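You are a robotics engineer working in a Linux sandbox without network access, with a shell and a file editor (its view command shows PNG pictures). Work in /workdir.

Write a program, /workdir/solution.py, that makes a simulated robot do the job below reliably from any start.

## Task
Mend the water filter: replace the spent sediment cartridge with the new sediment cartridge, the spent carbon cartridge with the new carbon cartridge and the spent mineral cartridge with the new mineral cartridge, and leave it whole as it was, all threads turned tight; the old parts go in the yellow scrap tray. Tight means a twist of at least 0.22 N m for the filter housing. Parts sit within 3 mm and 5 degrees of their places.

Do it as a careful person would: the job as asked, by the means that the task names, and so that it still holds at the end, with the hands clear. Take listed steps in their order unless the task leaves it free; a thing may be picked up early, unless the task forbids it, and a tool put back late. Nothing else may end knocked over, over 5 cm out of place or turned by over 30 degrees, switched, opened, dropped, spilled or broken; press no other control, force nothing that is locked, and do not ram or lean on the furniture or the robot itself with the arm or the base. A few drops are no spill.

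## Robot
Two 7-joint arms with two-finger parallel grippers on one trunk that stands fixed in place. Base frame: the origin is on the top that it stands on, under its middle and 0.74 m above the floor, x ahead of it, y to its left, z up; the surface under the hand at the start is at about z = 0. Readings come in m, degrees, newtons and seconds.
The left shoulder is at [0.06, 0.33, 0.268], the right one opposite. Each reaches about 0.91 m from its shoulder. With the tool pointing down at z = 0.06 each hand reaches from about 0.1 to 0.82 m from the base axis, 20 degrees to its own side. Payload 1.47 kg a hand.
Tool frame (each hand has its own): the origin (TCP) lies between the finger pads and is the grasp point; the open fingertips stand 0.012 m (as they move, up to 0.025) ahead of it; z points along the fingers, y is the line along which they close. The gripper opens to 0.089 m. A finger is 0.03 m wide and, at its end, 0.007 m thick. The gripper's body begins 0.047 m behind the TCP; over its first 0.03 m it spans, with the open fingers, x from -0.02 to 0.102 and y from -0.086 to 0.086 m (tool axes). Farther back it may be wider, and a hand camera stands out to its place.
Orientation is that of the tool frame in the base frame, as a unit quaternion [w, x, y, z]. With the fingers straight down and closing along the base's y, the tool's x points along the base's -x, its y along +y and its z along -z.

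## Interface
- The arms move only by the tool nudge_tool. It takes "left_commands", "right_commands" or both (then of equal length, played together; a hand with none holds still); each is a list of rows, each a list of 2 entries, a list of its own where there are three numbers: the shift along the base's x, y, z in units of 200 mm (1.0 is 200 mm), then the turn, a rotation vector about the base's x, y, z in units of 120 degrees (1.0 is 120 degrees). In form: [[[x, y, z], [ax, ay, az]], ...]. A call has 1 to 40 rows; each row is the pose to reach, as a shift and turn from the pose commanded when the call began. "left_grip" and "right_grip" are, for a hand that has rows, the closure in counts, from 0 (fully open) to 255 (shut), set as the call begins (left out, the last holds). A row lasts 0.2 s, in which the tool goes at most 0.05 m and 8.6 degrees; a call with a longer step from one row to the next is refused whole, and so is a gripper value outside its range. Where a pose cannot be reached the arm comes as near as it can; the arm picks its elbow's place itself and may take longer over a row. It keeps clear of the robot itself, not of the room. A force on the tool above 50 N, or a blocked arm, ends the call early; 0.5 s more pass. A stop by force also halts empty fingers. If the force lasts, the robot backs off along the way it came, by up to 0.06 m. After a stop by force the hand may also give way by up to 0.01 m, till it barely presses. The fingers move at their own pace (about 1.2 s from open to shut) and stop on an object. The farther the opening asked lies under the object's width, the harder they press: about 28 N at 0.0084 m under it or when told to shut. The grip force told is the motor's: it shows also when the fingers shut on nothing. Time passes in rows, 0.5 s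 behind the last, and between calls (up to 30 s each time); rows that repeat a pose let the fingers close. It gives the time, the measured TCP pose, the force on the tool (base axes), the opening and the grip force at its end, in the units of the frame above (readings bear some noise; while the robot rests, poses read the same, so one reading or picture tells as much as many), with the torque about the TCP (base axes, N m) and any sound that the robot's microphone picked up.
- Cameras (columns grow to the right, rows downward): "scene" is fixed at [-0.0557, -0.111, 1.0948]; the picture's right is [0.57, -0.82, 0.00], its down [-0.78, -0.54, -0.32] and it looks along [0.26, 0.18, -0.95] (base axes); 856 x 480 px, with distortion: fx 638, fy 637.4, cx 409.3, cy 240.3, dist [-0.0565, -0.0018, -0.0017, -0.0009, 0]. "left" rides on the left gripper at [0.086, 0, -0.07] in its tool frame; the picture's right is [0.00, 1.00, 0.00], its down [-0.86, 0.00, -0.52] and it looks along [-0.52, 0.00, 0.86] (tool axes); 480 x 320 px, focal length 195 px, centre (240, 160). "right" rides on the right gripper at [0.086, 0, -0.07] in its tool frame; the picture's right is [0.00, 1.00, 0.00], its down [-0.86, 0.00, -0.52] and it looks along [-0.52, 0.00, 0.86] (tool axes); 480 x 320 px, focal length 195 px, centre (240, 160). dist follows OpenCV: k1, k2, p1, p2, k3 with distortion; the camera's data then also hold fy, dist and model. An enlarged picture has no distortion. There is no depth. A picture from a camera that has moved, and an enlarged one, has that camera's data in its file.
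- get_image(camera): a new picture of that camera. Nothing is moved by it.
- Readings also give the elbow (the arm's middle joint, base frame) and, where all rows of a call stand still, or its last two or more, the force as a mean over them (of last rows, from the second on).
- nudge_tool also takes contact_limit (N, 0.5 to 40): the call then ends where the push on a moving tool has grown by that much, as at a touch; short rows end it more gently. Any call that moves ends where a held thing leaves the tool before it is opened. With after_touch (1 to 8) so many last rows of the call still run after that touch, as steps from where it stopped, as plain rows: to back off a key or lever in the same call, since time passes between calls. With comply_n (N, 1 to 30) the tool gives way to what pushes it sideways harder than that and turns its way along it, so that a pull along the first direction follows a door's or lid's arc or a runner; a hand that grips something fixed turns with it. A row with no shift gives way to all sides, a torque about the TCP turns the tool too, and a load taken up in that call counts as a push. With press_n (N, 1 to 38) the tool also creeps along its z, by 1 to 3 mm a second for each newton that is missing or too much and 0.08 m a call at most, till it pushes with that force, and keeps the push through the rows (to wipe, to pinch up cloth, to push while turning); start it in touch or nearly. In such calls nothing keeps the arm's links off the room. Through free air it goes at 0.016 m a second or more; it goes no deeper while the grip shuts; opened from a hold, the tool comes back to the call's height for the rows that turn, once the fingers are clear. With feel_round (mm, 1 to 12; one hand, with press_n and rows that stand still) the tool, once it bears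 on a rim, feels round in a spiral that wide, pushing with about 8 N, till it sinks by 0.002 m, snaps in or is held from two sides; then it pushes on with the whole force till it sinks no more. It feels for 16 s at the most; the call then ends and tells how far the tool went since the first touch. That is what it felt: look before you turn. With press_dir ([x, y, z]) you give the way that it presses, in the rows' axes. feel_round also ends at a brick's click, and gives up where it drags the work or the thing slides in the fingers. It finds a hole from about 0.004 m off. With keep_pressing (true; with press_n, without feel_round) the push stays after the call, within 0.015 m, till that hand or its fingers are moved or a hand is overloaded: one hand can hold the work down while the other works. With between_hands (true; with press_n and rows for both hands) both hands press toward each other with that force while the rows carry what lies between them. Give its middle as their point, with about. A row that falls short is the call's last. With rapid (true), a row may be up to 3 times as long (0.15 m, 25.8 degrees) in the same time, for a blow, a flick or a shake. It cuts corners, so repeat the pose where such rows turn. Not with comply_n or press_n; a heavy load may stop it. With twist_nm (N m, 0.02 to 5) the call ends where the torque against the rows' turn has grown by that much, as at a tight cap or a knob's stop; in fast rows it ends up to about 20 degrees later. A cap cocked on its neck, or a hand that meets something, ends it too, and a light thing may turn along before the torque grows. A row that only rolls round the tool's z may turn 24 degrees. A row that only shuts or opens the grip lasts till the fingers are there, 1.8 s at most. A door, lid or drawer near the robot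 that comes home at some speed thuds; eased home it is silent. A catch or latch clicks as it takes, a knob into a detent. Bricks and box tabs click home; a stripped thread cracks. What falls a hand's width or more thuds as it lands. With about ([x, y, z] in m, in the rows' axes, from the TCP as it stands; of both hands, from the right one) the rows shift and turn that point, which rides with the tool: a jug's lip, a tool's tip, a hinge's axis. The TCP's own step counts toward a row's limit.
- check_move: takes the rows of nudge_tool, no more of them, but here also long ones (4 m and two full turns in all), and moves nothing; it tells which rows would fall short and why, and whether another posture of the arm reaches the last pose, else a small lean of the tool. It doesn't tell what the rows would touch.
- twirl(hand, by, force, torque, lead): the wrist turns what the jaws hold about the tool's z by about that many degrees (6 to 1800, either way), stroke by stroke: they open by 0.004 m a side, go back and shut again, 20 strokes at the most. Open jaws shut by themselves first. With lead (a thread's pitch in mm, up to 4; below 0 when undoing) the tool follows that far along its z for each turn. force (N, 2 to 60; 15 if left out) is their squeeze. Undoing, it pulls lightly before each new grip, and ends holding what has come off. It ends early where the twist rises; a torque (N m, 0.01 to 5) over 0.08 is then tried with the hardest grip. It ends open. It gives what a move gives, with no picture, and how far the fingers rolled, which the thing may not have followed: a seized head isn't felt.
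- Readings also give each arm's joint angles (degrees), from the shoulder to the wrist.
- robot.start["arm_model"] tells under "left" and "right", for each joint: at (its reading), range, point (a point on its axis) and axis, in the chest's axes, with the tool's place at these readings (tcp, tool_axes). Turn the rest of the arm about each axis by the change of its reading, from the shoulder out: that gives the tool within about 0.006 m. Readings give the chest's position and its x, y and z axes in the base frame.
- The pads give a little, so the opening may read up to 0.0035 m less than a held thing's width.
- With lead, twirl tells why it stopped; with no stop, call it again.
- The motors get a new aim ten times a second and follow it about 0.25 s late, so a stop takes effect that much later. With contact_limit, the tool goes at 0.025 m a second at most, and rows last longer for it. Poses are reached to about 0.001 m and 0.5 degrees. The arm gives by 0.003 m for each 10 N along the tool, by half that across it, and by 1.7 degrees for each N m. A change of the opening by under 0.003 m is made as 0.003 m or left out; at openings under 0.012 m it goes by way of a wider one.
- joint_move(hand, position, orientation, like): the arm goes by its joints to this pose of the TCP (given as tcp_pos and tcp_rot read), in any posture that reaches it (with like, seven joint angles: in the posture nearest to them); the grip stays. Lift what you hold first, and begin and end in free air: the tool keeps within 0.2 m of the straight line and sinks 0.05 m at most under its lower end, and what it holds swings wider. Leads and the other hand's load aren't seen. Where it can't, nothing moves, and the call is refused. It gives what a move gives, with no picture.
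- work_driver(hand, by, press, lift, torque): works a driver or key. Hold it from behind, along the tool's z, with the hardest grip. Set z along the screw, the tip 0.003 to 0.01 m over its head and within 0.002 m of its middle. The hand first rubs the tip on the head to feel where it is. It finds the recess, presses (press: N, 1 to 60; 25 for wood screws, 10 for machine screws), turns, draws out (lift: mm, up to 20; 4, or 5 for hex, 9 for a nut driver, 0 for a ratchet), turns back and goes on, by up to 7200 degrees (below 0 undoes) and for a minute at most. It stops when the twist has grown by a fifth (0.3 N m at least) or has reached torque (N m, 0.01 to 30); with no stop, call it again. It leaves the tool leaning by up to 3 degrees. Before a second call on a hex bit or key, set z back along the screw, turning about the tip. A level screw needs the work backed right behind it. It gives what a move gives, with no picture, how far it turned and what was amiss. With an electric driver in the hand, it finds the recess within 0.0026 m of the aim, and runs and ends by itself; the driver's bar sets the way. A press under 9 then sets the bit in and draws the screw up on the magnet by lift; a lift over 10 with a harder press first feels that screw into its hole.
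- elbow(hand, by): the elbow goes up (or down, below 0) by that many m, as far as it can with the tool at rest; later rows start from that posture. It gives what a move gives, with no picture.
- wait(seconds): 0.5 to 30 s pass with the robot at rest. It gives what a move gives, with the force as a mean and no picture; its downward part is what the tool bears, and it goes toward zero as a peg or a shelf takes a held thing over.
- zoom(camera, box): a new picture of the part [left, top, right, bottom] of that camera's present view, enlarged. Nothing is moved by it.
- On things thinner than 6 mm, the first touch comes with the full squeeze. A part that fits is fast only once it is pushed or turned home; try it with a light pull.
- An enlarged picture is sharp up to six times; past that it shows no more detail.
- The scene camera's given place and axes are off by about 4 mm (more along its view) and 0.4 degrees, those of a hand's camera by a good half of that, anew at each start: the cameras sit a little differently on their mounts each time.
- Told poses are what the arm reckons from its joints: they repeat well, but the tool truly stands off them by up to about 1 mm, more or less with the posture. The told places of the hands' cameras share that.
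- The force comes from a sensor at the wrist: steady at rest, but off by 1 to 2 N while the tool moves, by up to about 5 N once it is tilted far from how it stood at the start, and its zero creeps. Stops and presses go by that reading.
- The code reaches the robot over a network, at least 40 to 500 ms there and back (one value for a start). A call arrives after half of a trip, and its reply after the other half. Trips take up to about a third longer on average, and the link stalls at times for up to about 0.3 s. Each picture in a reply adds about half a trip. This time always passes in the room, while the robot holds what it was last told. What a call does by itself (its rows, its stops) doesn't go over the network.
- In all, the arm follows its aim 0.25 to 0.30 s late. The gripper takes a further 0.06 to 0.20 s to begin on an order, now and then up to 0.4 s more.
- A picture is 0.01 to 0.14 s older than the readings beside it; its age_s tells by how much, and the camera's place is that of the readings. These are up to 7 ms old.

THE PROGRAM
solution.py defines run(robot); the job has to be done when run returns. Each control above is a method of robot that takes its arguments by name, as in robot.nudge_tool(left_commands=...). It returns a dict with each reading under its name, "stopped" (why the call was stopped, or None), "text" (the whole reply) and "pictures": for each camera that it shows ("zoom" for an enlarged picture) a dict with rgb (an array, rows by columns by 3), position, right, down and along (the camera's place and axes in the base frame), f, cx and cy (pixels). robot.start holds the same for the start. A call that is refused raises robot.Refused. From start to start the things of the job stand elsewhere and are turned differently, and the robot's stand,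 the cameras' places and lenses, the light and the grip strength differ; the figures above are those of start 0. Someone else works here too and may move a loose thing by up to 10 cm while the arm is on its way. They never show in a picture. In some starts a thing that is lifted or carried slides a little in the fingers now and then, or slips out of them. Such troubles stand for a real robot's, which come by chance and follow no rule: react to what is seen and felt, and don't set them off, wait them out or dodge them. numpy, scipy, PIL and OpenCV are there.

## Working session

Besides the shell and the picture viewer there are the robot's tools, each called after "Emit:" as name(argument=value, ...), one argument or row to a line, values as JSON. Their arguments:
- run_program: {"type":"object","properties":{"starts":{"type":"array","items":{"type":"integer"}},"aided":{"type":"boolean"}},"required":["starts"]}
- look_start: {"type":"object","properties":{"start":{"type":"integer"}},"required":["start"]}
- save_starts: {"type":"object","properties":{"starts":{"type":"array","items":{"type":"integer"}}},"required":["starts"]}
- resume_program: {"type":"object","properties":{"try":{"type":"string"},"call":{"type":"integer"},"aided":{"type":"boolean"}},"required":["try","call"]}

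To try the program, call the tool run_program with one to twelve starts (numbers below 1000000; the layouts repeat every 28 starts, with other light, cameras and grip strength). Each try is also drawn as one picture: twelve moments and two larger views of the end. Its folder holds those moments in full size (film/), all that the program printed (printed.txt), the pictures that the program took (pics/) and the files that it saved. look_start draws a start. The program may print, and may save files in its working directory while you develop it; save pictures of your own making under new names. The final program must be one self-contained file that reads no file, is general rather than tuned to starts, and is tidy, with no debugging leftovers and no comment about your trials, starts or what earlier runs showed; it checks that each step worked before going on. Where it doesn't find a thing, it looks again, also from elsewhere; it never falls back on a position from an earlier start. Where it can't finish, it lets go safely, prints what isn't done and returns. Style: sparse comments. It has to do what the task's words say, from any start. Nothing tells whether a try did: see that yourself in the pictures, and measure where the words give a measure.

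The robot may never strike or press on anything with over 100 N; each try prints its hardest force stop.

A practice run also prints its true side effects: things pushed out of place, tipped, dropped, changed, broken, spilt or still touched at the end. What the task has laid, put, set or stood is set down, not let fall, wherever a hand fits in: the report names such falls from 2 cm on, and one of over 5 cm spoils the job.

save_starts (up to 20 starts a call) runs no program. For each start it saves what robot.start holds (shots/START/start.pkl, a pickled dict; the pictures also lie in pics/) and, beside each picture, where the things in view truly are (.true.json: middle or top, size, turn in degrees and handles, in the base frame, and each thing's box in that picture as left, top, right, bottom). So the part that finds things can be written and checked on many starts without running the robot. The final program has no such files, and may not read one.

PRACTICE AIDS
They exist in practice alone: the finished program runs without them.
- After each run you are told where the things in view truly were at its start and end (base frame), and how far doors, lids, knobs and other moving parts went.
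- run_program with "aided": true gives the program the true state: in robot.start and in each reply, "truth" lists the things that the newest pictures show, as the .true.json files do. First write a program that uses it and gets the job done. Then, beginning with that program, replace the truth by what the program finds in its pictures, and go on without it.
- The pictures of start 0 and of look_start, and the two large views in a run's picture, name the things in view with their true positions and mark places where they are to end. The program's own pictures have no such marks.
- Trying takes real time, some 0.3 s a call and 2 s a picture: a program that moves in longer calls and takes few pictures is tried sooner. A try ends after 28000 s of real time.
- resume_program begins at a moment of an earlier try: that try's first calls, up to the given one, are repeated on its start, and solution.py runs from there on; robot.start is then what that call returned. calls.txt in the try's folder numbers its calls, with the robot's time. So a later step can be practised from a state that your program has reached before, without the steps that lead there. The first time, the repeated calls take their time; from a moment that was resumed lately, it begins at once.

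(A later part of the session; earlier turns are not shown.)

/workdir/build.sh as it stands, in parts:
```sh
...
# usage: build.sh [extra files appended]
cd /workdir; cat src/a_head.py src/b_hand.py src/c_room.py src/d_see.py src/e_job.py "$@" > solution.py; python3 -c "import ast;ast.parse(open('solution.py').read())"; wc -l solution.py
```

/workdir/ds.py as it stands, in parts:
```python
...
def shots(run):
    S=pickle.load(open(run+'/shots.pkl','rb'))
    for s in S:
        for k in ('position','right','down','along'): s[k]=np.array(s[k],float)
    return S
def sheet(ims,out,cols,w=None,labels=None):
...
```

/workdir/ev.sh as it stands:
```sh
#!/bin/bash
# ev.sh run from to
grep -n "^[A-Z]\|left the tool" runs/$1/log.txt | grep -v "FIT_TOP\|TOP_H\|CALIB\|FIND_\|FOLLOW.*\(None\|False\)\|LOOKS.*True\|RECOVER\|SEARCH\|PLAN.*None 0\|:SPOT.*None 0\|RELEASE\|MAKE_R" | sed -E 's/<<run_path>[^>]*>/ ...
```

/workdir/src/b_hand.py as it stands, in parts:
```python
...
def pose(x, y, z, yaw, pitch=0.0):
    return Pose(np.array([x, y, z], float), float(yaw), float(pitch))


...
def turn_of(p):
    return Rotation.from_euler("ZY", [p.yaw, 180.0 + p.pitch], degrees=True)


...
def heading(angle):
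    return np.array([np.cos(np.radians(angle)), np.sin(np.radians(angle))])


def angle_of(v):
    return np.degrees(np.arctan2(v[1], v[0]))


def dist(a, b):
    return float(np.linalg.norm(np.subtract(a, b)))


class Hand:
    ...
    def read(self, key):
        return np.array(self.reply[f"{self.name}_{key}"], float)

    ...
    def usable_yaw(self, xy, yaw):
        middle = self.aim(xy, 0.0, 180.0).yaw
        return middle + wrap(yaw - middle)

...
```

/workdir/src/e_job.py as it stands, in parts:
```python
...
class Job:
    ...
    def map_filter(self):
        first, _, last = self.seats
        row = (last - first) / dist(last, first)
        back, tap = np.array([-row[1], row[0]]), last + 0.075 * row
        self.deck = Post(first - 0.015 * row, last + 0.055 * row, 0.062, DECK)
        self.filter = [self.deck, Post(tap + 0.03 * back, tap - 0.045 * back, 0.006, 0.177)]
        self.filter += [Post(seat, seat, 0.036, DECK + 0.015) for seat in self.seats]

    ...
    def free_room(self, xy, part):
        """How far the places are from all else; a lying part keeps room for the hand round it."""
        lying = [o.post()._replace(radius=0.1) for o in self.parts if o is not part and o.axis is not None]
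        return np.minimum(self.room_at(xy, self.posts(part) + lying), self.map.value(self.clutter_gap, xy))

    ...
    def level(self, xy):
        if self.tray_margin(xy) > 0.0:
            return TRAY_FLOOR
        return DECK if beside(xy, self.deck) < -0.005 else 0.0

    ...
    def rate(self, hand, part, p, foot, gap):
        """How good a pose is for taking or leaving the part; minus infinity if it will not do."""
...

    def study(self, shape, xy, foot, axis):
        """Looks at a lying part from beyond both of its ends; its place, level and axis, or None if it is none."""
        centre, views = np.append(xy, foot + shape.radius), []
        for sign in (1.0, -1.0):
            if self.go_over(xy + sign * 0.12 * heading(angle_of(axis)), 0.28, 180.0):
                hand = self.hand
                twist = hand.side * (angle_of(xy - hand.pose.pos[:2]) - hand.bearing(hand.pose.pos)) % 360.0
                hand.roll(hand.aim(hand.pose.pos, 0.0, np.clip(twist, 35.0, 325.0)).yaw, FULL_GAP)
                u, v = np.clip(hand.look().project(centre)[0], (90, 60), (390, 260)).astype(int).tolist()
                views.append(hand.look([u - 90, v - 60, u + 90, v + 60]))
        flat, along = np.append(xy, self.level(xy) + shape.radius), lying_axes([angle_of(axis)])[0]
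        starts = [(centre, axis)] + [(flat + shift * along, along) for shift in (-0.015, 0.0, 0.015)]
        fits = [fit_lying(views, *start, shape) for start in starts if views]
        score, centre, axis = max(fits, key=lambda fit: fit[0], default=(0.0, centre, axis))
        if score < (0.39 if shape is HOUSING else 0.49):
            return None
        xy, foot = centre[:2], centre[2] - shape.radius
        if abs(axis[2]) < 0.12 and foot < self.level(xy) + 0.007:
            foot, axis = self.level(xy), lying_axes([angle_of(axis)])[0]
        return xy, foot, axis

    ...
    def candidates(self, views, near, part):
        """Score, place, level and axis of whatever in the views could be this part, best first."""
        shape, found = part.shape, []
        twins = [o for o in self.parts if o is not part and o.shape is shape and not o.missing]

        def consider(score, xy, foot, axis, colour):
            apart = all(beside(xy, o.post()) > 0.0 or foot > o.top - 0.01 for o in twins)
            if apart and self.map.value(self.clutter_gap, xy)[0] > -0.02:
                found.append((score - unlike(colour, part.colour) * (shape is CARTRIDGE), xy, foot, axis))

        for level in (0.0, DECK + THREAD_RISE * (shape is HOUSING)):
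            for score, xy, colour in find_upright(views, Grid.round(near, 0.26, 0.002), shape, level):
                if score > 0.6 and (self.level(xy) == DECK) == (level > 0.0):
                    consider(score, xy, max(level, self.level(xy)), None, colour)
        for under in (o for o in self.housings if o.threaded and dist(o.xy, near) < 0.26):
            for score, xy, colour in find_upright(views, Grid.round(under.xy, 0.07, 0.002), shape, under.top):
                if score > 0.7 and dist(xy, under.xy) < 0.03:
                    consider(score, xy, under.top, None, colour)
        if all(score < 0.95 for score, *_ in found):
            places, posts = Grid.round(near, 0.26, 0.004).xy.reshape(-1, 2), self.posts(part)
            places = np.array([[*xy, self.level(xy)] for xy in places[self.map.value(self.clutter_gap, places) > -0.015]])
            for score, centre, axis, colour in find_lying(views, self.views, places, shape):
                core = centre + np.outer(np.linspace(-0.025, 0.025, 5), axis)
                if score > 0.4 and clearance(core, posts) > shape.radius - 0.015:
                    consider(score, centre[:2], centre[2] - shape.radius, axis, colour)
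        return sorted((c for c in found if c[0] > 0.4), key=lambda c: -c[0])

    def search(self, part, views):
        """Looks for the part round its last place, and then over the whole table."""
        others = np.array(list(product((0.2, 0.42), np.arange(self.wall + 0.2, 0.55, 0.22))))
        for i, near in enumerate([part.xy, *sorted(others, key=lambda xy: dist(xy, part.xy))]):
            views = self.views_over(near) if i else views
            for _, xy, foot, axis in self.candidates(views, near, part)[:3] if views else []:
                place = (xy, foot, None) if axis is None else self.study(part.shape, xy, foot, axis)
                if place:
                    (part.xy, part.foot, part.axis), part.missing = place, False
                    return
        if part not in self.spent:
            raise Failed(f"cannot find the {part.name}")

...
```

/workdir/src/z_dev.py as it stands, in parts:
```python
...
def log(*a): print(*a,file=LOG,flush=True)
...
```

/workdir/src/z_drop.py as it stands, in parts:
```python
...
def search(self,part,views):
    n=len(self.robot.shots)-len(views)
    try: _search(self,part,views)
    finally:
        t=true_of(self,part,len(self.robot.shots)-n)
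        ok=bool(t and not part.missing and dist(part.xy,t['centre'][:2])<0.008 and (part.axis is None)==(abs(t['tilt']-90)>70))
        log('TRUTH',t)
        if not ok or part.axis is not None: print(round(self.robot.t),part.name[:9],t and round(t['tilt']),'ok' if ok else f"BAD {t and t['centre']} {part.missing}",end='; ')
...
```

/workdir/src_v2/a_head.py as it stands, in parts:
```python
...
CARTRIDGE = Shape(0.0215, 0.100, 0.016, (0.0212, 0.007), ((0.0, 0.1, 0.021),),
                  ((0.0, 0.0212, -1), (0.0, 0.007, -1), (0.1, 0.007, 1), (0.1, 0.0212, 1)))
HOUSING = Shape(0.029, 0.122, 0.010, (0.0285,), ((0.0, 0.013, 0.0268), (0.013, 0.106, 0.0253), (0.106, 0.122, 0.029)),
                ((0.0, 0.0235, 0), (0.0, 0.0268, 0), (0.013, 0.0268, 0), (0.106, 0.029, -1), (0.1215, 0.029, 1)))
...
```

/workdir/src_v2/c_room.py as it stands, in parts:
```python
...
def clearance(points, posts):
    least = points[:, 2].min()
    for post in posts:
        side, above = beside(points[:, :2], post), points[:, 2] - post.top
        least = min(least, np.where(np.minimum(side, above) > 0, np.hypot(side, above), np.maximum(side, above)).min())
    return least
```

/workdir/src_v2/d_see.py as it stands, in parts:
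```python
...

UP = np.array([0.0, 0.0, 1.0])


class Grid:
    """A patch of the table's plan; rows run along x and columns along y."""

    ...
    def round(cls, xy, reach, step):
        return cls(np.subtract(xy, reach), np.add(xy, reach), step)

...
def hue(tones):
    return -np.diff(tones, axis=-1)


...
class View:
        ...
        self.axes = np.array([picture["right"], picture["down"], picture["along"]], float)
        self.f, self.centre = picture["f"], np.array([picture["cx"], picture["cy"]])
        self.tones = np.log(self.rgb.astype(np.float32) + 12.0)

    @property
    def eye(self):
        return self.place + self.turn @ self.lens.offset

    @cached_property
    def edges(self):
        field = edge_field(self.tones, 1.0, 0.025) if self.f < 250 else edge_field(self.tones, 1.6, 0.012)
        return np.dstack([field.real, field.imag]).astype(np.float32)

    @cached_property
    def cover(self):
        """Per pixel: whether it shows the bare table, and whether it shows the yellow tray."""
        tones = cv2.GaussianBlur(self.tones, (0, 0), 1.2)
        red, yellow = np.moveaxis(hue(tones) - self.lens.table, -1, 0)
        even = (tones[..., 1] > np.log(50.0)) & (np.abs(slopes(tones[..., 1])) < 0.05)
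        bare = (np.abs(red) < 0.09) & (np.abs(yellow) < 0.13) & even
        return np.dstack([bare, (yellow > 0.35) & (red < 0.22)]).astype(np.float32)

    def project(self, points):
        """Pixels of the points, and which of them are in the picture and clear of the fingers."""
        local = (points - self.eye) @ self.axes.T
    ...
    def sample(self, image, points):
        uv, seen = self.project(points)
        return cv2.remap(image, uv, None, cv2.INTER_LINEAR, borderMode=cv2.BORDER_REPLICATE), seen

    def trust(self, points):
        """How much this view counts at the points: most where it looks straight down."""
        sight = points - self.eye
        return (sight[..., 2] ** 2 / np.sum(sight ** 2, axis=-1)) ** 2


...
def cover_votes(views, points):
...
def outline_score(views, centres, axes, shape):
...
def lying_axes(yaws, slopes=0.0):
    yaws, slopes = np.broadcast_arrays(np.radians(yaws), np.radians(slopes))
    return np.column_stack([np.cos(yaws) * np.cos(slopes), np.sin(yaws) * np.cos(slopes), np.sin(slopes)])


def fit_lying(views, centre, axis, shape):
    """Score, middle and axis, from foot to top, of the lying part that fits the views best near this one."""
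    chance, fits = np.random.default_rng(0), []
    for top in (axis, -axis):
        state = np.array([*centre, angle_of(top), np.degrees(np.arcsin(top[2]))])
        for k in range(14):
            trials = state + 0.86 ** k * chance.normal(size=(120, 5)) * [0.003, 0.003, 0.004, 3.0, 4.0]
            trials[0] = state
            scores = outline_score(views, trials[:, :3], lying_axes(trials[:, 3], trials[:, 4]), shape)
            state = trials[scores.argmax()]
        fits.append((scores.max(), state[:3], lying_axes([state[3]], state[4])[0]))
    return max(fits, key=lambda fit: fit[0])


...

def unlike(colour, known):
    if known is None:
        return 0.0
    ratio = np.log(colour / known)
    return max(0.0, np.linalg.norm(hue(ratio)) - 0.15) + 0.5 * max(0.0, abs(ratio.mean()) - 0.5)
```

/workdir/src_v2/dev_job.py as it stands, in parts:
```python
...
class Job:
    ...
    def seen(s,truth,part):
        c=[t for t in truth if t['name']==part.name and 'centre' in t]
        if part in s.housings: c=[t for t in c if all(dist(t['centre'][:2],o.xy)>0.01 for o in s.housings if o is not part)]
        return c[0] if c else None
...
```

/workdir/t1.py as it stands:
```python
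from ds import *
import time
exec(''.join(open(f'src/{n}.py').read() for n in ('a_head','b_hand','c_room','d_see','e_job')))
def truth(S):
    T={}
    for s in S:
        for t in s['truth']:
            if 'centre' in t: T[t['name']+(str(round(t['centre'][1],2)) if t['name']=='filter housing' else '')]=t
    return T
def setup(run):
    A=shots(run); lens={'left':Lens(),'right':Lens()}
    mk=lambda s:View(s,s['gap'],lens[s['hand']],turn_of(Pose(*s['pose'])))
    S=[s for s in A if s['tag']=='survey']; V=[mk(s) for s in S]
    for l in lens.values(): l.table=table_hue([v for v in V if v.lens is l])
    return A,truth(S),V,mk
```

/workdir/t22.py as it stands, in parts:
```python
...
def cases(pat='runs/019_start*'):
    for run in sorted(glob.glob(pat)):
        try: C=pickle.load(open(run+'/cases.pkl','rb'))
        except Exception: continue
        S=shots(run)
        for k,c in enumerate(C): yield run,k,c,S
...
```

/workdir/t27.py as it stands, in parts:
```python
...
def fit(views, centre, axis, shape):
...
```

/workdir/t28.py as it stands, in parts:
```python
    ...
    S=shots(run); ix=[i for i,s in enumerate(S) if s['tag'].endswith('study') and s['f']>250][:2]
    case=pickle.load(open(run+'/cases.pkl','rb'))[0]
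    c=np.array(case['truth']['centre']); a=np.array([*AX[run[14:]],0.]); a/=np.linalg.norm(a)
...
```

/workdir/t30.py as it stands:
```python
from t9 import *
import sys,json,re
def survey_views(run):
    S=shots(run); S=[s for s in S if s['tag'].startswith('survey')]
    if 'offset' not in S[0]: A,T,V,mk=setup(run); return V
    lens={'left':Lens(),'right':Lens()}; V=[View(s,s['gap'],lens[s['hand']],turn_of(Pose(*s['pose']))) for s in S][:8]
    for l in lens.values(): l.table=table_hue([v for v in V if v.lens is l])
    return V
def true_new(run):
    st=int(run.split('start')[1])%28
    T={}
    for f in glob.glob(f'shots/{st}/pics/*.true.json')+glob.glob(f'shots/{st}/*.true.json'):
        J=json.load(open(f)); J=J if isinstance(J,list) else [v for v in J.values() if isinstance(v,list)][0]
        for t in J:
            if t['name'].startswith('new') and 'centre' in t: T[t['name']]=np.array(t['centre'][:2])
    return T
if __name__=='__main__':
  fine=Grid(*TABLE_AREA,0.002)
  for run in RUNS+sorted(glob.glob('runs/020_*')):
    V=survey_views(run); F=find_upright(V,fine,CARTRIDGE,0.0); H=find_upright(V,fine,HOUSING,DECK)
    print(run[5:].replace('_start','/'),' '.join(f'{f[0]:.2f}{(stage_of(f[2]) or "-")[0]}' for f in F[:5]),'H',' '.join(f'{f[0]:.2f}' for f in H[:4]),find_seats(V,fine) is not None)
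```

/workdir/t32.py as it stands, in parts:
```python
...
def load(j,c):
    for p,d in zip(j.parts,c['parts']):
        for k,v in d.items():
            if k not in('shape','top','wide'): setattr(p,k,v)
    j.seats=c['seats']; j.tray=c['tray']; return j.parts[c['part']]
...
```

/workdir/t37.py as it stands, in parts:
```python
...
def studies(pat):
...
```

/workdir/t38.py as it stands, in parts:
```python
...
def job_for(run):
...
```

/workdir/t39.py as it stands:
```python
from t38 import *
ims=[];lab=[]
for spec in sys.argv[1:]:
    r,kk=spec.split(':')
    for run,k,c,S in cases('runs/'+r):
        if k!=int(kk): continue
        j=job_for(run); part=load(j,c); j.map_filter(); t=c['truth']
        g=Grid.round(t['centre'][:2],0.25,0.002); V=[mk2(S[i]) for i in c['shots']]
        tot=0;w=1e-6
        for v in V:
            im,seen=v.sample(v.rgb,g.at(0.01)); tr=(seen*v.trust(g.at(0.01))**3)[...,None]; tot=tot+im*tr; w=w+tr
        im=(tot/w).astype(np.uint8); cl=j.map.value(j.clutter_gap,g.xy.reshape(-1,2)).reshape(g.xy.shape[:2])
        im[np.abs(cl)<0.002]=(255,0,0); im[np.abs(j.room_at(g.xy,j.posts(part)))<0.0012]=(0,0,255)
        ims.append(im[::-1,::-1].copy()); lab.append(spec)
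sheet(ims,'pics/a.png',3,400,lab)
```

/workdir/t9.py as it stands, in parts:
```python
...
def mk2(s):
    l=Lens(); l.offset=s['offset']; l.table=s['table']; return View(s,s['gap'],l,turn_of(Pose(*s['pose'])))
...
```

```bash
cd /workdir && cat > t40.py <<'E'
from t9 import *
import sys
ims=[];lab=[]
for spec in sys.argv[1:]:
    r,ks=spec.split(':'); S=shots('runs/'+r)
    for k in ks.split(','): ims.append(S[int(k)]['rgb']); lab.append(r[-3:]+':'+k)
sheet(ims,'pics/a.png',4,360,lab)
E
python3 t40.py 023_start136:25,27,79,81,21,22 023_start137:39,40,41,44,48,184; grep -n "shot" runs/023_start137/log.txt | sed -n 34,46p
```

```text
169:  shot 33 recover/views_over
171:  shot 34 recover/views_over
181:  shot 35 carry/reach_round/spot
188:  shot 36 step/carry/carry
199:  shot 37 recover/views_over
201:  shot 38 recover/views_over
203:  shot 39 recover/views_over
207:  shot 40 recover/views_over
209:  shot 41 recover/views_over
211:  shot 42 recover/views_over
217:  shot 43 search/study
218:  shot 44 search/study
221:  shot 45 search/study
```

View /workdir/pics/a.png

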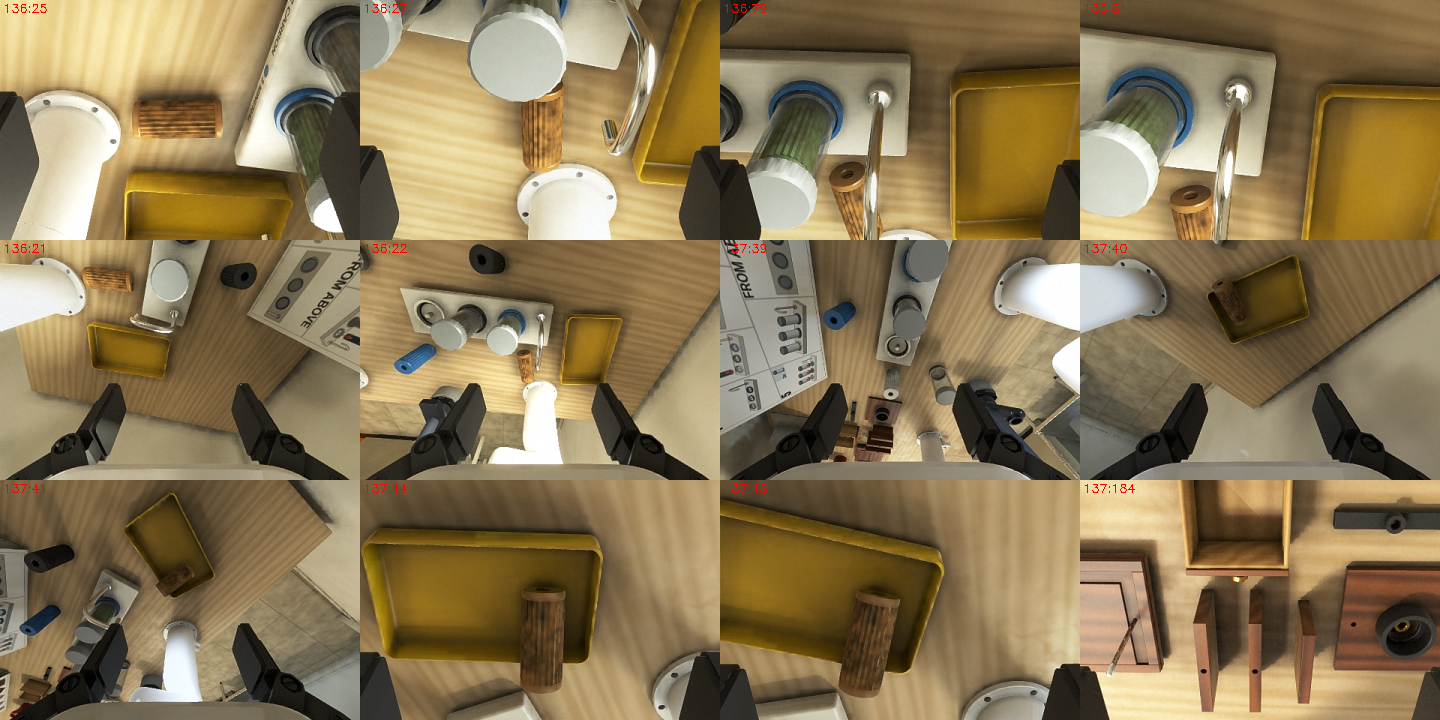

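```bash
cd /workdir && cat > b1.py <<'E'
# builds bench.pkl: lying cases with truth
from t38 import *
out=[]; seen=[]
for pat in ('runs/019_*','runs/022_*','runs/023_*'):
  for run,k,c,S in cases(pat):
    t=c['truth']
    if not t or not 20<t['tilt']<160 or t['centre'][2]<0 or t['centre'][2]>0.12 or any(dist(t['centre'],s)<0.006 for s in seen): continue
    near=(c['low']+c['high'])/2
    if dist(near,t['centre'][:2])>0.24: continue
    seen.append(t['centre']); out.append((run,k))
pickle.dump(out,open('bench.pkl','wb')); print(len(out))
for run,k in out:
    c=pickle.load(open(run+'/cases.pkl','rb'))[k]; p=c['parts'][c['part']]
    if p['shape']: continue
    S=shots(run); V=[mk2(S[i]) for i in c['shots']]; t=c['truth']; cen=np.array(t['centre']); a=lying_axes([t['yaw']+90])[0]
    body=(cen+np.linspace(-0.035,0.035,15)[:,None]*a)[None]; R_=[]
    for v in V:
        tn,sn=v.sample(cv2.GaussianBlur(v.tones,(0,0),1.5),body)
        if sn.all() and v.trust(cen)>0.3: R_.append(np.median(tn[0],axis=0)-np.log(p['colour']))
    R_=np.array(R_)
    if len(R_): print(run[5:].replace('_start','/'),k,p['name'][:9],p['colour'].round().astype(int),t['tilt'],' '.join(f'({h[0]:.2f},{h[1]:.2f};{r.mean():.1f})' for r in R_[:3] for h in [hue(r)]))
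E
python3 b1.py
```

```text
98
019/0 5 spent sed [156 113  68] 90 (-0.05,-0.00;-0.6) (-0.04,-0.02;-0.5) (-0.04,-0.04;-0.6)
019/16 2 new sedim [255 251 234] 90 (0.01,0.04;-0.2) (0.02,0.06;-0.4)
019/19 1 spent sed [174 134  96] 90 (0.02,0.12;-0.6) (0.01,0.13;-0.7) (0.02,0.13;-0.6)
019/2 1 spent sed [159 111  67] 90 (-0.04,-0.01;-0.5) (-0.06,-0.02;-0.8)
019/4 1 spent sed [180 134  91] 90 (0.03,0.14;-0.6) (0.02,0.14;-0.6) (0.05,0.23;-0.7)
019/6 1 spent sed [203 143  81] 52 (0.02,-0.02;-0.7) (0.01,0.02;-0.8) (0.02,0.02;-0.7)
019/6 2 spent sed [203 143  81] 90 (0.02,-0.01;-0.5) (0.01,0.01;-0.6) (0.02,-0.01;-0.6)
019/7 2 new sedim [243 236 219] 90 (0.02,0.03;-0.3) (0.02,0.04;-0.6) (0.02,0.05;-0.5)
022/122 1 spent sed [181 131  75] 90 (0.00,-0.01;-0.1) (-0.00,0.01;-0.3)
022/122 2 spent sed [181 131  75] 90 (0.02,0.02;-0.5) (0.01,-0.00;-0.7) (-0.00,-0.02;-0.8)
022/122 8 spent car [99 95 80] 90 (0.04,-0.00;-0.5) (0.02,0.02;-0.4)
022/122 11 new carbo [48 46 42] 90 (-0.02,-0.01;-0.5) (-0.00,0.00;-0.4)
022/122 12 new carbo [48 46 42] 90 (-0.01,-0.05;-0.3) (-0.00,-0.01;-0.4) (0.00,-0.03;-0.5)
022/123 1 spent sed [183 132  81] 90 (-0.01,0.02;-0.5) (-0.30,-0.40;0.1) (-0.32,-0.41;0.1)
022/123 4 spent sed [183 132  81] 90 (0.01,0.04;-0.5) (-0.02,0.01;-0.7) (-0.17,-0.28;-0.3)
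022/123 6 spent sed [183 132  81] 90 (0.00,0.04;-0.4) (-0.00,0.03;-0.5) (-0.01,0.01;-0.6)
022/123 7 spent sed [183 132  81] 90 (0.01,0.06;-0.5) (-0.00,0.04;-0.6) (0.01,0.04;-0.4)
022/123 8 new sedim [266 266 266] 90 (0.02,0.11;-0.2) (0.02,0.10;-0.2) (0.03,0.12;-0.4)
022/123 13 new sedim [259 254 234] 82 (0.02,0.06;-0.3) (0.03,0.05;-0.3) (0.02,0.05;-0.3)
022/125 1 new sedim [267 261 240] 90 (0.07,0.06;-0.2) (0.10,0.09;-0.4)
022/125 2 new sedim [267 261 240] 90 (0.07,0.04;-0.2) (0.07,0.06;-0.2) (0.06,0.03;-0.1)
022/125 3 new sedim [267 261 240] 90 (0.08,0.07;-0.2) (0.06,0.04;-0.2) (0.06,0.04;-0.1)
022/126 1 spent sed [179 132  90] 90 (0.03,0.14;-0.7) (0.03,0.14;-0.7)
022/127 1 spent sed [153 120  85] 90 (0.00,0.14;-0.6) (0.01,0.13;-0.6) (-0.01,0.13;-0.8)
022/129 10 new sedim [231 213 176] 90 (0.01,0.02;-0.6) (0.01,-0.00;-0.4) (0.01,-0.02;-0.4)
022/129 11 new sedim [231 213 176] 90 (0.02,0.01;-0.5) (0.02,-0.01;-0.4) (0.01,-0.00;-0.5)
022/129 13 new sedim [192 177 154] 90 (0.00,0.03;-0.2) (0.02,0.05;-0.2)
022/129 14 new sedim [192 177 154] 90 (0.00,0.04;-0.1) (0.01,0.05;-0.2) (0.00,0.04;-0.1)
022/130 0 new sedim [201 194 175] 111 (0.00,0.04;-0.4) (-0.00,0.01;-0.2)
022/130 1 new sedim [201 194 175] 90 (0.01,0.04;-0.2) (0.01,0.03;-0.2) (0.01,0.02;-0.0)
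022/130 3 new sedim [200 191 169] 90 (0.00,0.01;-0.2) (0.00,0.01;-0.2) (-0.01,-0.01;-0.0)
022/131 1 new sedim [215 199 174] 90 (0.01,-0.01;-0.1) (0.01,-0.00;-0.2) (0.00,-0.00;-0.2)
022/131 2 new carbo [65 60 55] 90 (-0.01,-0.03;-0.4) (-0.01,-0.02;-0.4)
023/121 4 spent min [111 119  73] 90 (0.10,-0.11;-0.9) (0.03,-0.00;-0.5)
023/128 3 new sedim [232 229 201] 90 (0.06,0.07;-0.3) (0.00,0.01;-0.1) (0.01,0.01;-0.1)
023/128 5 new sedim [255 256 238] 90 (0.09,0.16;-0.7) (0.09,0.15;-0.6) (0.08,0.14;-0.6)
023/128 6 new sedim [255 256 238] 90 (0.06,0.09;-0.2) (0.05,0.09;-0.3) (0.02,0.07;-0.2)
023/128 17 new carbo [77 74 65] 90 (0.01,0.05;-0.8) (0.00,0.02;-0.6) (0.01,0.02;-0.5)
023/132 2 spent sed [191 155 101] 90 (-0.12,-0.15;-0.5) (0.05,0.13;-1.0) (0.08,0.08;-0.8)
023/132 3 spent sed [191 155 101] 90 (0.09,0.10;-0.8) (0.09,0.11;-0.7) (0.08,0.11;-0.9)
023/132 7 spent min [ 98 112  72] 90 (0.03,0.05;-0.4) (0.08,0.05;-0.5) (0.02,0.04;-0.3)
023/134 5 spent car [124 121 105] 69 (0.12,0.13;-0.9) (0.12,0.30;-0.9) (0.25,0.15;-0.7)
023/134 6 spent car [124 121 105] 90 (0.10,0.09;-0.7) (0.09,0.09;-0.7)
023/136 0 spent sed [172 120  67] 90 (-0.00,0.08;-0.3) (-0.01,0.08;-0.2) (-0.02,0.04;-0.0)
023/137 2 spent sed [144 104  67] 68 (-0.04,0.09;-0.8) (-0.02,0.08;-0.8) (-0.03,0.03;-0.6)
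023/138 8 spent sed [240 178 113] 90 (0.02,0.12;-1.0) (-0.01,0.11;-1.2) (-0.01,0.13;-1.2)
023/138 13 spent car [130 126 105] 90 (0.12,0.10;-0.7) (0.12,0.07;-0.7) (0.05,0.04;-0.6)
023/139 5 spent sed [165 118  70] 90 (-0.05,0.01;-0.6) (-0.04,0.04;-0.6) (-0.01,0.03;-0.4)
023/139 6 new sedim [204 198 178] 90 (-0.01,-0.00;-0.1) (-0.00,0.01;-0.0)
023/139 8 new sedim [236 234 214] 72 (0.00,0.02;-0.1) (-0.00,0.02;-0.1) (0.01,0.03;-0.1)
023/140 0 spent sed [185 131  76] 90 (-0.07,-0.04;-0.7) (-0.06,-0.02;-0.6) (-0.06,-0.03;-0.7)
023/140 1 spent sed [185 131  76] 90 (-0.06,-0.05;-0.5) (-0.06,-0.04;-0.5) (-0.04,-0.02;-0.5)
```

```bash
cd /workdir && python3 - <<'E'
def sub(f,a,b):
    s=open(f).read(); assert s.count(a)==1,(f,a,s.count(a)); open(f,'w').write(s.replace(a,b))
D='src/d_see.py'; J='src/e_job.py'
s=open(D).read(); i=s.index("def fit_lying("); j=s.index("def unlike(")
s=s[:i]+'''def tint_score(views, centres, axes, shape, colour):
    """How much more of this colour the views show inside the parts' outlines than just outside."""
    inner = list(product(np.linspace(-0.042, 0.042, 6), (-0.55, 0.55)))
    outer = list(product(np.linspace(-0.04, 0.04, 4), (-1.35, 1.35))) + list(product((-0.064, 0.064), (-0.4, 0.4)))
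    along, aside = np.array(inner + outer).T[..., None]
    total = weight = 0.0
    for view in views:
        across = np.cross(axes, centres - view.eye)
        across *= shape.radius / np.linalg.norm(across, axis=1, keepdims=True)
        tones, seen = view.sample(view.smooth, centres[:, None] + along * axes[:, None] + aside * across[:, None])
        shade = tones - np.log(colour)
        off = np.dstack([hue(shade), shade.mean(axis=2)]) - SIDE_SHADE
        like = np.exp(-0.5 * np.sum((off / SIDE_SPREAD) ** 2, axis=2))
        trust = seen.all(axis=1) * view.trust(centres)
        total += trust * (like[:, :len(inner)].mean(axis=1) - OUT * like[:, len(inner):].mean(axis=1))
        weight += trust
    return total / (weight + 0.12)


def lying_score(views, centres, axes, shape, colour):
    score = outline_score(views, centres, axes, shape)
    return score if shape is HOUSING or colour is None else (1 - W) * score + W * tint_score(views, centres, axes, shape, colour)


def fit_lying(views, earlier, centre, axis, shape, colour):
    """Score, middle and axis, from foot to top, of the lying part that fits best near this one and is not in the earlier views."""
    shifts = np.array(list(product(*[np.arange(-0.03, 0.031, 0.006)] * 2, (-0.012, 0.0, 0.012, 0.024), range(-45, 46, 15))))
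    starts, slanted = centre + shifts[:, :3], lying_axes(angle_of(axis), shifts[:, 3])
    best = lying_score(views, starts, slanted, shape, colour).argmax()
    chance, fits = np.random.default_rng(0), []
    for (middle, top), sign in product(((centre, axis), (starts[best], slanted[best])), (1.0, -1.0)):
        state = np.array([*middle, angle_of(sign * top), np.degrees(np.arcsin(sign * top[2]))])
        for k in range(14):
            trials = state + 0.86 ** k * chance.normal(size=(120, 5)) * [0.003, 0.003, 0.004, 3.0, 4.0]
            trials[0] = state
            scores = lying_score(views, trials[:, :3], lying_axes(trials[:, 3], trials[:, 4]), shape, colour)
            state = trials[scores.argmax()]
        fits.append((scores.max(), state[:3], lying_axes([state[3]], state[4])[0]))
    score, centre, axis = max(fits, key=lambda fit: fit[0])
    return score - 0.7 * max(0.0, lying_score(earlier, centre[None], axis[None], shape, colour)[0]), centre, axis


def find_lying(views, earlier, places, shape, colour):
    """Scores, middles and axes of what lies or leans at the places and did not in the earlier views."""
    def batches(points):
        return np.array_split(points, len(points) // 4000 + 1)

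    places = np.concatenate([batch[cover_votes(views, batch[None])[0, 0] < 0.7] for batch in batches(places + shape.radius * UP)])
    yaws = np.arange(0.0, 180.0, 10.0)
    scores = np.array([np.concatenate([lying_score(views, batch, np.tile(axis, (len(batch), 1)), shape, colour)
                                       for batch in batches(places)]) for axis in lying_axes(yaws)])
    best = np.argsort(-scores.max(axis=0))[:1000]
    centres, axes = places[best], lying_axes(yaws[scores.argmax(axis=0)[best]])
    fresh = scores.max(axis=0)[best] - lying_score(earlier, centres, axes, shape, colour)
    taken = []
    for i in np.argsort(-fresh):
        if len(taken) < 6 and all(dist(centres[i], centres[other]) > 0.025 for other in taken):
            taken.append(i)
    return [fit_lying(views, earlier, centres[i], axes[i], shape, colour) for i in taken]


'''+s[j:]
open(D,'w').write(s)
sub(D,'''UP = np.array([0.0, 0.0, 1.0])
''','''UP = np.array([0.0, 0.0, 1.0])
# How a cartridge's ribbed side differs from its top in the two hues and in brightness, and by how much that varies.
SIDE_SHADE, SIDE_SPREAD = (0.02, 0.05, -0.45), (0.08, 0.11, 0.45)
W, OUT = 0.4, 0.7
''')
sub(D,'''    @cached_property
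    def cover(self):
        """Per pixel: whether it shows the bare table, and whether it shows the yellow tray."""
        tones = cv2.GaussianBlur(self.tones, (0, 0), 1.2)
''','''    @cached_property
    def smooth(self):
        return cv2.GaussianBlur(self.tones, (0, 0), 1.2 if self.f < 250 else 4.0)

    @cached_property
    def cover(self):
        """Per pixel: whether it shows the bare table, and whether it shows the yellow tray."""
        tones = self.smooth
''')
sub(J,'''        flat, along = np.append(xy, self.level(xy) + shape.radius), lying_axes([angle_of(axis)])[0]
        starts = [(centre, axis)] + [(flat + shift * along, along) for shift in (-0.015, 0.0, 0.015)]
        fits = [fit_lying(views, *start, shape) for start in starts if views]
        score, centre, axis = max(fits, key=lambda fit: fit[0], default=(0.0, centre, axis))
        if score < (0.39 if shape is HOUSING else 0.49):
''','''        score, centre, axis = fit_lying(views, self.views, centre, axis, shape, part.colour) if views else (0.0, centre, axis)
        if score < 0.33:
''')
sub(J,'''    def study(self, shape, xy, foot, axis):
        """Looks at a lying part from beyond both of its ends; its place, level and axis, or None if it is none."""
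        centre, views = np.append(xy, foot + shape.radius), []
''','''    def study(self, part, xy, foot, axis):
        """Looks at a lying part from beyond both of its ends; its place, level and axis, or None if it is none."""
        shape = part.shape
        centre, views = np.append(xy, foot + shape.radius), []
''')
sub(J,"self.study(part.shape, xy, foot, axis)","self.study(part, xy, foot, axis)")
sub(J,'''        def consider(score, xy, foot, axis, colour):
''','''        def consider(score, xy, foot, axis):
''')
sub(J,"found.append((score - unlike(colour, part.colour) * (shape is CARTRIDGE), xy, foot, axis))","found.append((score, xy, foot, axis))")
sub(J,"consider(score, xy, max(level, self.level(xy)), None, colour)","consider(score - unlike(colour, part), xy, max(level, self.level(xy)), None)")
sub(J,"consider(score, xy, under.top, None, colour)","consider(score - unlike(colour, part), xy, under.top, None)")
sub(J,'''            for score, centre, axis, colour in find_lying(views, self.views, places, shape):''','''            for score, centre, axis in find_lying(views, self.views, places, shape, part.colour):''')
sub(J,'''                if score > 0.4 and clearance(core, posts) > shape.radius - 0.015:
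                    consider(score, centre[:2], centre[2] - shape.radius, axis, colour)''','''                if clearance(core, posts) > shape.radius - 0.015:
                    consider(1.8 * score, centre[:2], centre[2] - shape.radius, axis)''')
sub(D,'''def unlike(colour, known):
    if known is None:
        return 0.0
    ratio = np.log(colour / known)''','''def unlike(colour, part):
    if part.shape is HOUSING or part.colour is None:
        return 0.0
    ratio = np.log(colour / part.colour)''')
E
cat > b2.py <<'E'
from t38 import *
import t1, multiprocessing as mp
B=pickle.load(open('bench.pkl','rb')); which=sys.argv[1]
for a in sys.argv[2:]: exec(a,t1.__dict__)
def work(run):
    j=job_for(run); C=pickle.load(open(run+'/cases.pkl','rb')); S=shots(run); out=[]
    for r,k in B:
        if r!=run: continue
        c=C[k]; part=load(j,c); j.map_filter(); t=c['truth']
        if (part.shape is HOUSING)!=(which=='H'): continue
        V=[mk2(S[i]) for i in c['shots']]; t0=time.time()
        F=j.candidates(V,(c['low']+c['high'])/2,part); e=[dist(f[1],t['centre'][:2]) for f in F]
        g=max([f[0] for f,d in zip(F,e) if d<0.015 and f[3] is not None],default=0); b=max([f[0] for f,d in zip(F,e) if d>0.03 or f[3] is None],default=0)
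        out.append((run[5:].replace('_start','/'),k,part.name[:9],t['tilt'],round(g,2),round(b,2),time.time()-t0))
    return out
with mp.Pool(2) as P: O=sum(P.map(work,sorted({r for r,k in B}),1),[])
g=np.array([o[4] for o in O]); b=np.array([o[5] for o in O])
print(sys.argv[1:],len(O),'first',np.sum(g>b),'found',np.sum(g>0),'margin',np.percentile(g-b,[10,25,50]).round(2),'false',np.percentile(b,[50,75,90]).round(2),'time',np.mean([o[6] for o in O]).round(1))
print('  ',[o[:6] for o in O if o[4]<o[5]+0.1])
E
export OMP_NUM_THREADS=1; time python3 b2.py C 2>&1 | sed 's/np.float[0-9]*//g'
```

```text
['C'] 52 first 52 found 52 margin [0.33 0.45 0.64] false [0.48 0.54 0.64] time 18.8
   []
real	8m48.608s
user	16m33.071s
sys	0m4.845s
```

```bash
cd /workdir && cat > b3.py <<'E'
from t38 import *
from t37 import studies
import multiprocessing as mp
def work(run):
    out=[]; last=[]; j=None
    for run,k,S,sh,name,c,a,t in studies(run):
        if not k or any(dist(l,c)<0.006 for l in last): continue
        last.append(c); j=j or job_for(run); C=[x for x in pickle.load(open(run+'/cases.pkl','rb')) if x['shots'][-1]<k[0]][-1]
        col=C['parts'][C['part']]['colour']; V=[mk2(S[i]) for i in k[1::2]]; t0=time.time()
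        sc,c2,a2=fit_lying(V,j.views,c,a,sh,col)
        tt=C['truth']; e=dist(tt['centre'],c2) if tt else 9
        if tt and 0.015<e<0.06 and not 20<tt['tilt']<160: continue
        out.append((run[5:].replace('_start','/'),k[0],'H' if sh is HOUSING else 'C',round(float(sc),2),round(1000*e),round(1000*dist(tt['centre'],c)) if tt else 0))
    return out
with mp.Pool(2) as P: O=sum(P.map(work,[r for r in sorted(glob.glob('runs/02[23]_*')) if os.path.exists(r+'/cases.pkl')],1),[])
for s in 'CH':
    T=[o for o in O if o[2]==s and o[4]<=12]; F=[o for o in O if o[2]==s and o[4]>12]
    print(s,'true',len(T),sorted(o[3] for o in T)[:12],'err',np.percentile([o[4] for o in T],[50,90]),'false',len(F),sorted(F,key=lambda o:-o[3])[:8])
E
sed -i '1i import os' b3.py; export OMP_NUM_THREADS=1; time python3 b3.py
```

```text
C true 51 [0.4, 0.41, 0.44, 0.44, 0.45, 0.45, 0.45, 0.46, 0.46, 0.46, 0.47, 0.48] err [3. 5.] false 52 [('022/126', 28, 'C', 0.47, 13, 14), ('023/137', 54, 'C', 0.45, 14, 57), ('022/130', 189, 'C', 0.39, 1043, 1016), ('022/130', 204, 'C', 0.37, 1065, 1026), ('023/137', 183, 'C', 0.33, 856, 864), ('022/130', 211, 'C', 0.31, 1151, 1122), ('023/136', 78, 'C', 0.3, 151, 158), ('022/129', 52, 'C', 0.27, 318, 315)]
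H true 41 [0.44, 0.44, 0.44, 0.44, 0.45, 0.45, 0.46, 0.46, 0.46, 0.46, 0.47, 0.47] err [3. 5.] false 38 [('023/100', 107, 'H', 0.44, 419, 405), ('023/100', 117, 'H', 0.43, 419, 399), ('022/124', 57, 'H', 0.42, 694, 665), ('022/124', 72, 'H', 0.42, 539, 552), ('022/124', 61, 'H', 0.4, 694, 666), ('023/100', 131, 'H', 0.4, 419, 408), ('023/132', 175, 'H', 0.4, 961, 954), ('023/100', 167, 'H', 0.39, 415, 419)]
real	1m18.593s
user	2m26.898s
sys	0m3.034s
```

```bash
cd /workdir && sed -i 's/        if score < 0.33:/        if score < (0.4 if shape is HOUSING else 0.35):/' src/e_job.py && python3 t39.py 023_start140:1 023_start136:0 023_start134:8 && python3 - <<'E'
from t38 import *
for run,k,c,S in cases('runs/023_start140'):
    j=job_for(run); part=load(j,c); j.map_filter(); t=c['truth']
    part.xy=np.array(t['centre'][:2]); part.foot=0; part.axis=lying_axes([t['yaw']+90])[0]; part.missing=False
    body=part.xy+np.outer((-0.04,0,0.04),part.axis[:2])
    for turn in (0,180):
        way=heading(angle_of(part.axis)+turn); print(k,way.round(1),[round(j.free_room(body+s*way,part).min(),3) for s in (0,0.025,0.05,0.075,0.1)])
        tip=np.append(part.xy-0.07*way,0.013)
        for h in j.hands:
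            print(h.name,[(spin,int(pitch),round(sc,3)) for spin in range(0,360,45) for pitch in (-20.,0.,25.,45.) for p in [pose(*tip,h.usable_yaw(tip,angle_of(way)+spin),pitch)] for sc in [j.rate(h,part,p._replace(pos=tip-turn_of(p).apply([0,0,0.025])),0,0)] if sc>-9])
E
```

```text
0 [-0.1 -1. ] [np.float64(0.023), np.float64(0.022), np.float64(0.024), np.float64(0.022), np.float64(0.026)]
left [(45, -20, np.float64(-0.007)), (225, 25, np.float64(-0.011)), (315, 25, np.float64(-0.014))]
right [(45, -20, np.float64(-0.005)), (225, 25, np.float64(-0.015)), (315, 25, np.float64(-0.01))]
0 [0.1 1. ] [np.float64(0.023), np.float64(0.024), np.float64(0.027), np.float64(0.029), np.float64(0.032)]
left [(315, -20, np.float64(-0.011))]
right [(180, 25, np.float64(-0.008)), (180, 45, np.float64(-0.015)), (225, 45, np.float64(-0.024)), (315, -20, np.float64(-0.01))]
1 [-0.1 -1. ] [np.float64(0.025), np.float64(0.021), np.float64(0.022), np.float64(0.021), np.float64(0.022)]
left [(0, -20, np.float64(-0.011)), (45, -20, np.float64(-0.002)), (45, 0, np.float64(0.001)), (180, 25, np.float64(-0.011)), (225, 25, np.float64(-0.005)), (225, 45, np.float64(-0.015))]
right [(0, -20, np.float64(-0.011)), (45, -20, np.float64(-0.001)), (45, 0, np.float64(0.003)), (180, 25, np.float64(-0.016)), (225, 25, np.float64(-0.009)), (225, 45, np.float64(-0.019))]
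1 [0.1 1. ] [np.float64(0.025), np.float64(0.029), np.float64(0.032), np.float64(0.035), np.float64(0.038)]
left []
right [(180, 45, np.float64(-0.025))]
```

View /workdir/pics/a.png

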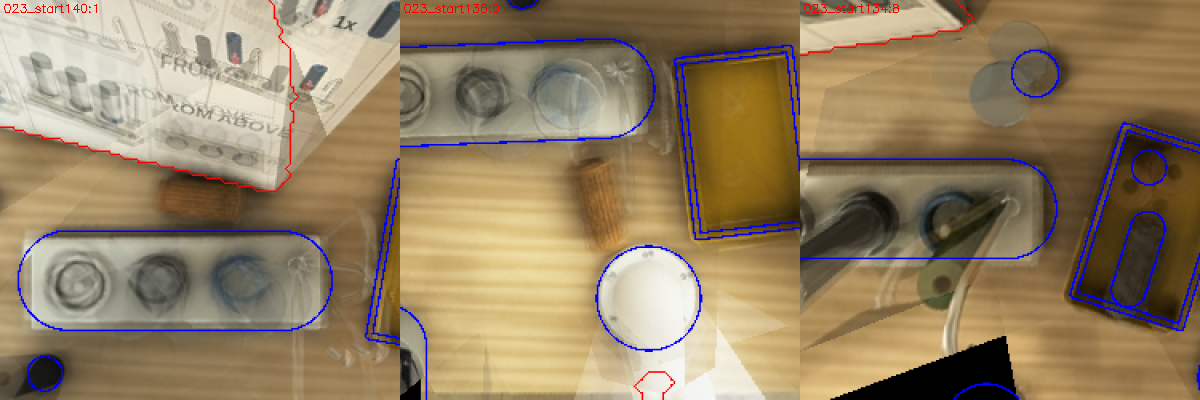

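```bash
cd /workdir && n=$(grep -n "left the tool" runs/023_start134/log.txt | tail -1 | cut -d: -f1); sed -n "$((n-3)),$((n+3))p" runs/023_start134/log.txt | cut -c1-220; ./ev.sh 023_start134 $n 9999 260 | head -5;  sed -n "$n,$((n+30))p" runs/023_start134/log.txt | grep shot | tr '\n' ' '; python3 t40.py 023_start134:124,125,126,127,128,129,131,133
```

```text
  shot 114 step/carry/carry
TOP_HEIGHT (([0.2704 0.0297 0.114 ],244.9760,0.0000),(0.0215,0.1000,0.0160,(0.0212,0.0070))) -> 0.0140 0.0s
  925.5 l n=9 p=[0.2701, 0.0302, 0.2839] F=[-0.7, -0.5, -2.4] Tz=-0.01 g=0.0426 el=0.3761 q=[ 52 -22   3 129   1  72 119]   
  927.2 l n=0 p=[0.2813, -0.0087, 0.2996] F=[-1.5, -1.0, -1.2] Tz=-0.01 g=0.0198 el=0.3469 q=[ 54 -15   2 120   1  74 100]  stopped (left hand): the held thing left the tool; the commanded pose is now the measured one he
  930.7 l n=0 p=[0.3035, -0.2549, 0.2841] F=[-0.7, -0.5, -0.8] Tz=0.0 g=0.0 el=0.138 q=[ 65  34   3  60  -2  85 -29]   
  932.6 l n=1 p=[0.3034, -0.2549, 0.2838] F=[-0.8, -0.5, -1.0] Tz=0.0 g=0.0642 el=0.138 q=[ 65  34   3  60  -2  85 -29] {'left_grip': 69}  
  934.0 l n=3 p=[0.3035, -0.2548, 0.2838] F=[-0.7, -0.5, -1.0] Tz=0.0 g=0.0642 el=0.138 q=[ 65  34   3  60  -2  85 -29]   
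641: 927.2 l n=0 p=[0.281, -0.008, 0.299] F=[-1.5, -1.0, -1.2] Tz=-0.01 g=0.019 el=0.346 q=[ 54 -15 2 120 1 74 100] stopped (left hand): the held thing left the tool; the commanded pose is now the measured one heard: thud | stopped (left hand): the held thing 
663:CANDIDATES ((View,View,View,View),[ 0.303 -0.255],<spent mineral [ 0.303 -0.255] 0.030 None>) -> ()
671:CANDIDATES ([ 0.2 -0.278],<spent mineral [ 0.303 -0.255] 0.030 None>) -> ()
679:CANDIDATES ([ 0.42 -0.278],<spent mineral [ 0.303 -0.255] 0.030 None>) -> ()
687:CANDIDATES ([ 0.2 -0.058],<spent mineral [ 0.303 -0.255] 0.030 None>) -> ((0.459,[ 0.262 -0.024 ],0.048,[ 0.996 0.070 -0.032]))
  shot 115 recover/views_over   shot 116 recover/views_over   shot 117 recover/views_over   shot 118 recover/views_over   shot 119 recover/views_over   shot 120 recover/views_over   shot 121 search/search/views_over   shot 122 search/search/views_over   shot 123 search/search/views_over 
```

View /workdir/pics/a.png

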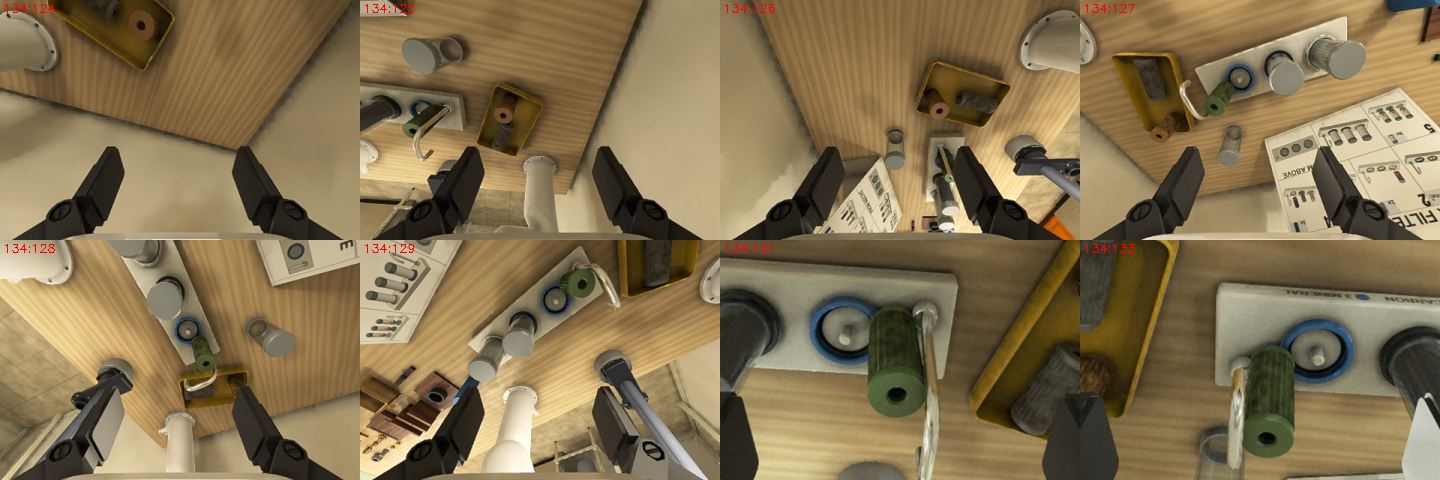

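```bash
cd /workdir && python3 - <<'E'
import glob,re
for r in sorted(glob.glob('runs/0[12]*')):
    try: L=open(r+'/log.txt').read().split('\n')
    except: continue
    for i,l in enumerate(L):
        if 'left the tool' in l and re.match(r'  \d',l):
            pl=[x for x in L[:i] if x.startswith('PLAN') and '-> (' in x]
            m=pl and re.search(r'<(\w+ \w+).*?\[(.*?)\] (\S+) (\S+)',pl[-1])
            p=eval(re.search(r'p=(\[.*?\])',l)[1]); n=re.search(r'n=(\d+)',l)[1]
            s=[x for x in L[i:] if x.startswith('SEARCH')]; s=s and re.search(r'<.*?\[(.*?)\] (\S+) (.*?)>',s[0])
            if m: 
                a=[float(v) for v in m[2].split()]
                print(r[5:].replace('_start','/'),m[1][:9],'lying' if m[4]!='None>,((table,[' and not m[4].startswith('None') else f'foot{m[3][2:]}','n='+n,f'z{p[2]:.2f} away {((p[0]-a[0])**2+(p[1]-a[1])**2)**.5:.2f} ->',s and (s[2][1:],'up' if s[3]=='None' else 'LY'))
E
```

```text
019/0 spent sed lying n=1 z0.04 away 0.03 -> ('.017', 'LY')
019/0 new sedim foot000 n=11 z0.25 away 0.00 -> ('.000', 'up')
020/108 new miner foot000 n=11 z0.17 away 0.00 -> ('.000', 'up')
020/111 new miner foot000 n=0 z0.30 away 0.18 -> ('.000', 'up')
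021/108 sediment  foot030 n=8 z0.17 away 0.19 -> ('.000', 'LY')
021/111 new miner foot000 n=11 z0.17 away 0.00 -> ('.000', 'up')
021/117 new sedim foot000 n=0 z0.30 away 0.12 -> ('.000', 'LY')
021/118 new miner foot000 n=11 z0.28 away 0.00 -> ('.000', 'up')
021/119 mineral h foot000 n=11 z0.22 away 0.00 -> ('.000', 'up')
022/129 new sedim foot000 n=0 z0.28 away 0.11 -> ('.000', 'LY')
022/129 new sedim lying n=11 z0.15 away 0.00 -> ('.000', 'LY')
022/129 new sedim lying n=8 z0.20 away 0.04 -> ('.000', 'LY')
022/130 new sedim foot000 n=11 z0.22 away 0.00 -> ('.000', 'LY')
022/130 new sedim lying n=8 z0.18 away 0.36 -> ('.000', 'up')
023/128 sediment  lying n=8 z0.14 away 0.06 -> ('.000', 'LY')
023/128 sediment  foot000 n=0 z0.32 away 0.11 -> ('.000', 'LY')
023/128 sediment  foot000 n=11 z0.29 away 0.00 -> ('.000', 'up')
023/128 new carbo foot000 n=0 z0.29 away 0.11 -> ('.000', 'LY')
023/128 spent min foot000 n=11 z0.17 away 0.00 -> ('.000', 'up')
023/134 sediment  foot000 n=11 z0.28 away 0.00 -> ('.000', 'up')
023/134 spent min foot030 n=0 z0.30 away 0.04 -> ('.030', 'up')
023/135 spent sed foot030 n=9 z0.23 away 0.00 -> ('.030', 'up')
023/135 new sedim foot000 n=11 z0.17 away 0.00 -> ('.000', 'up')
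023/135 carbon ho lying n=11 z0.23 away 0.03 -> ('.000', 'LY')
```

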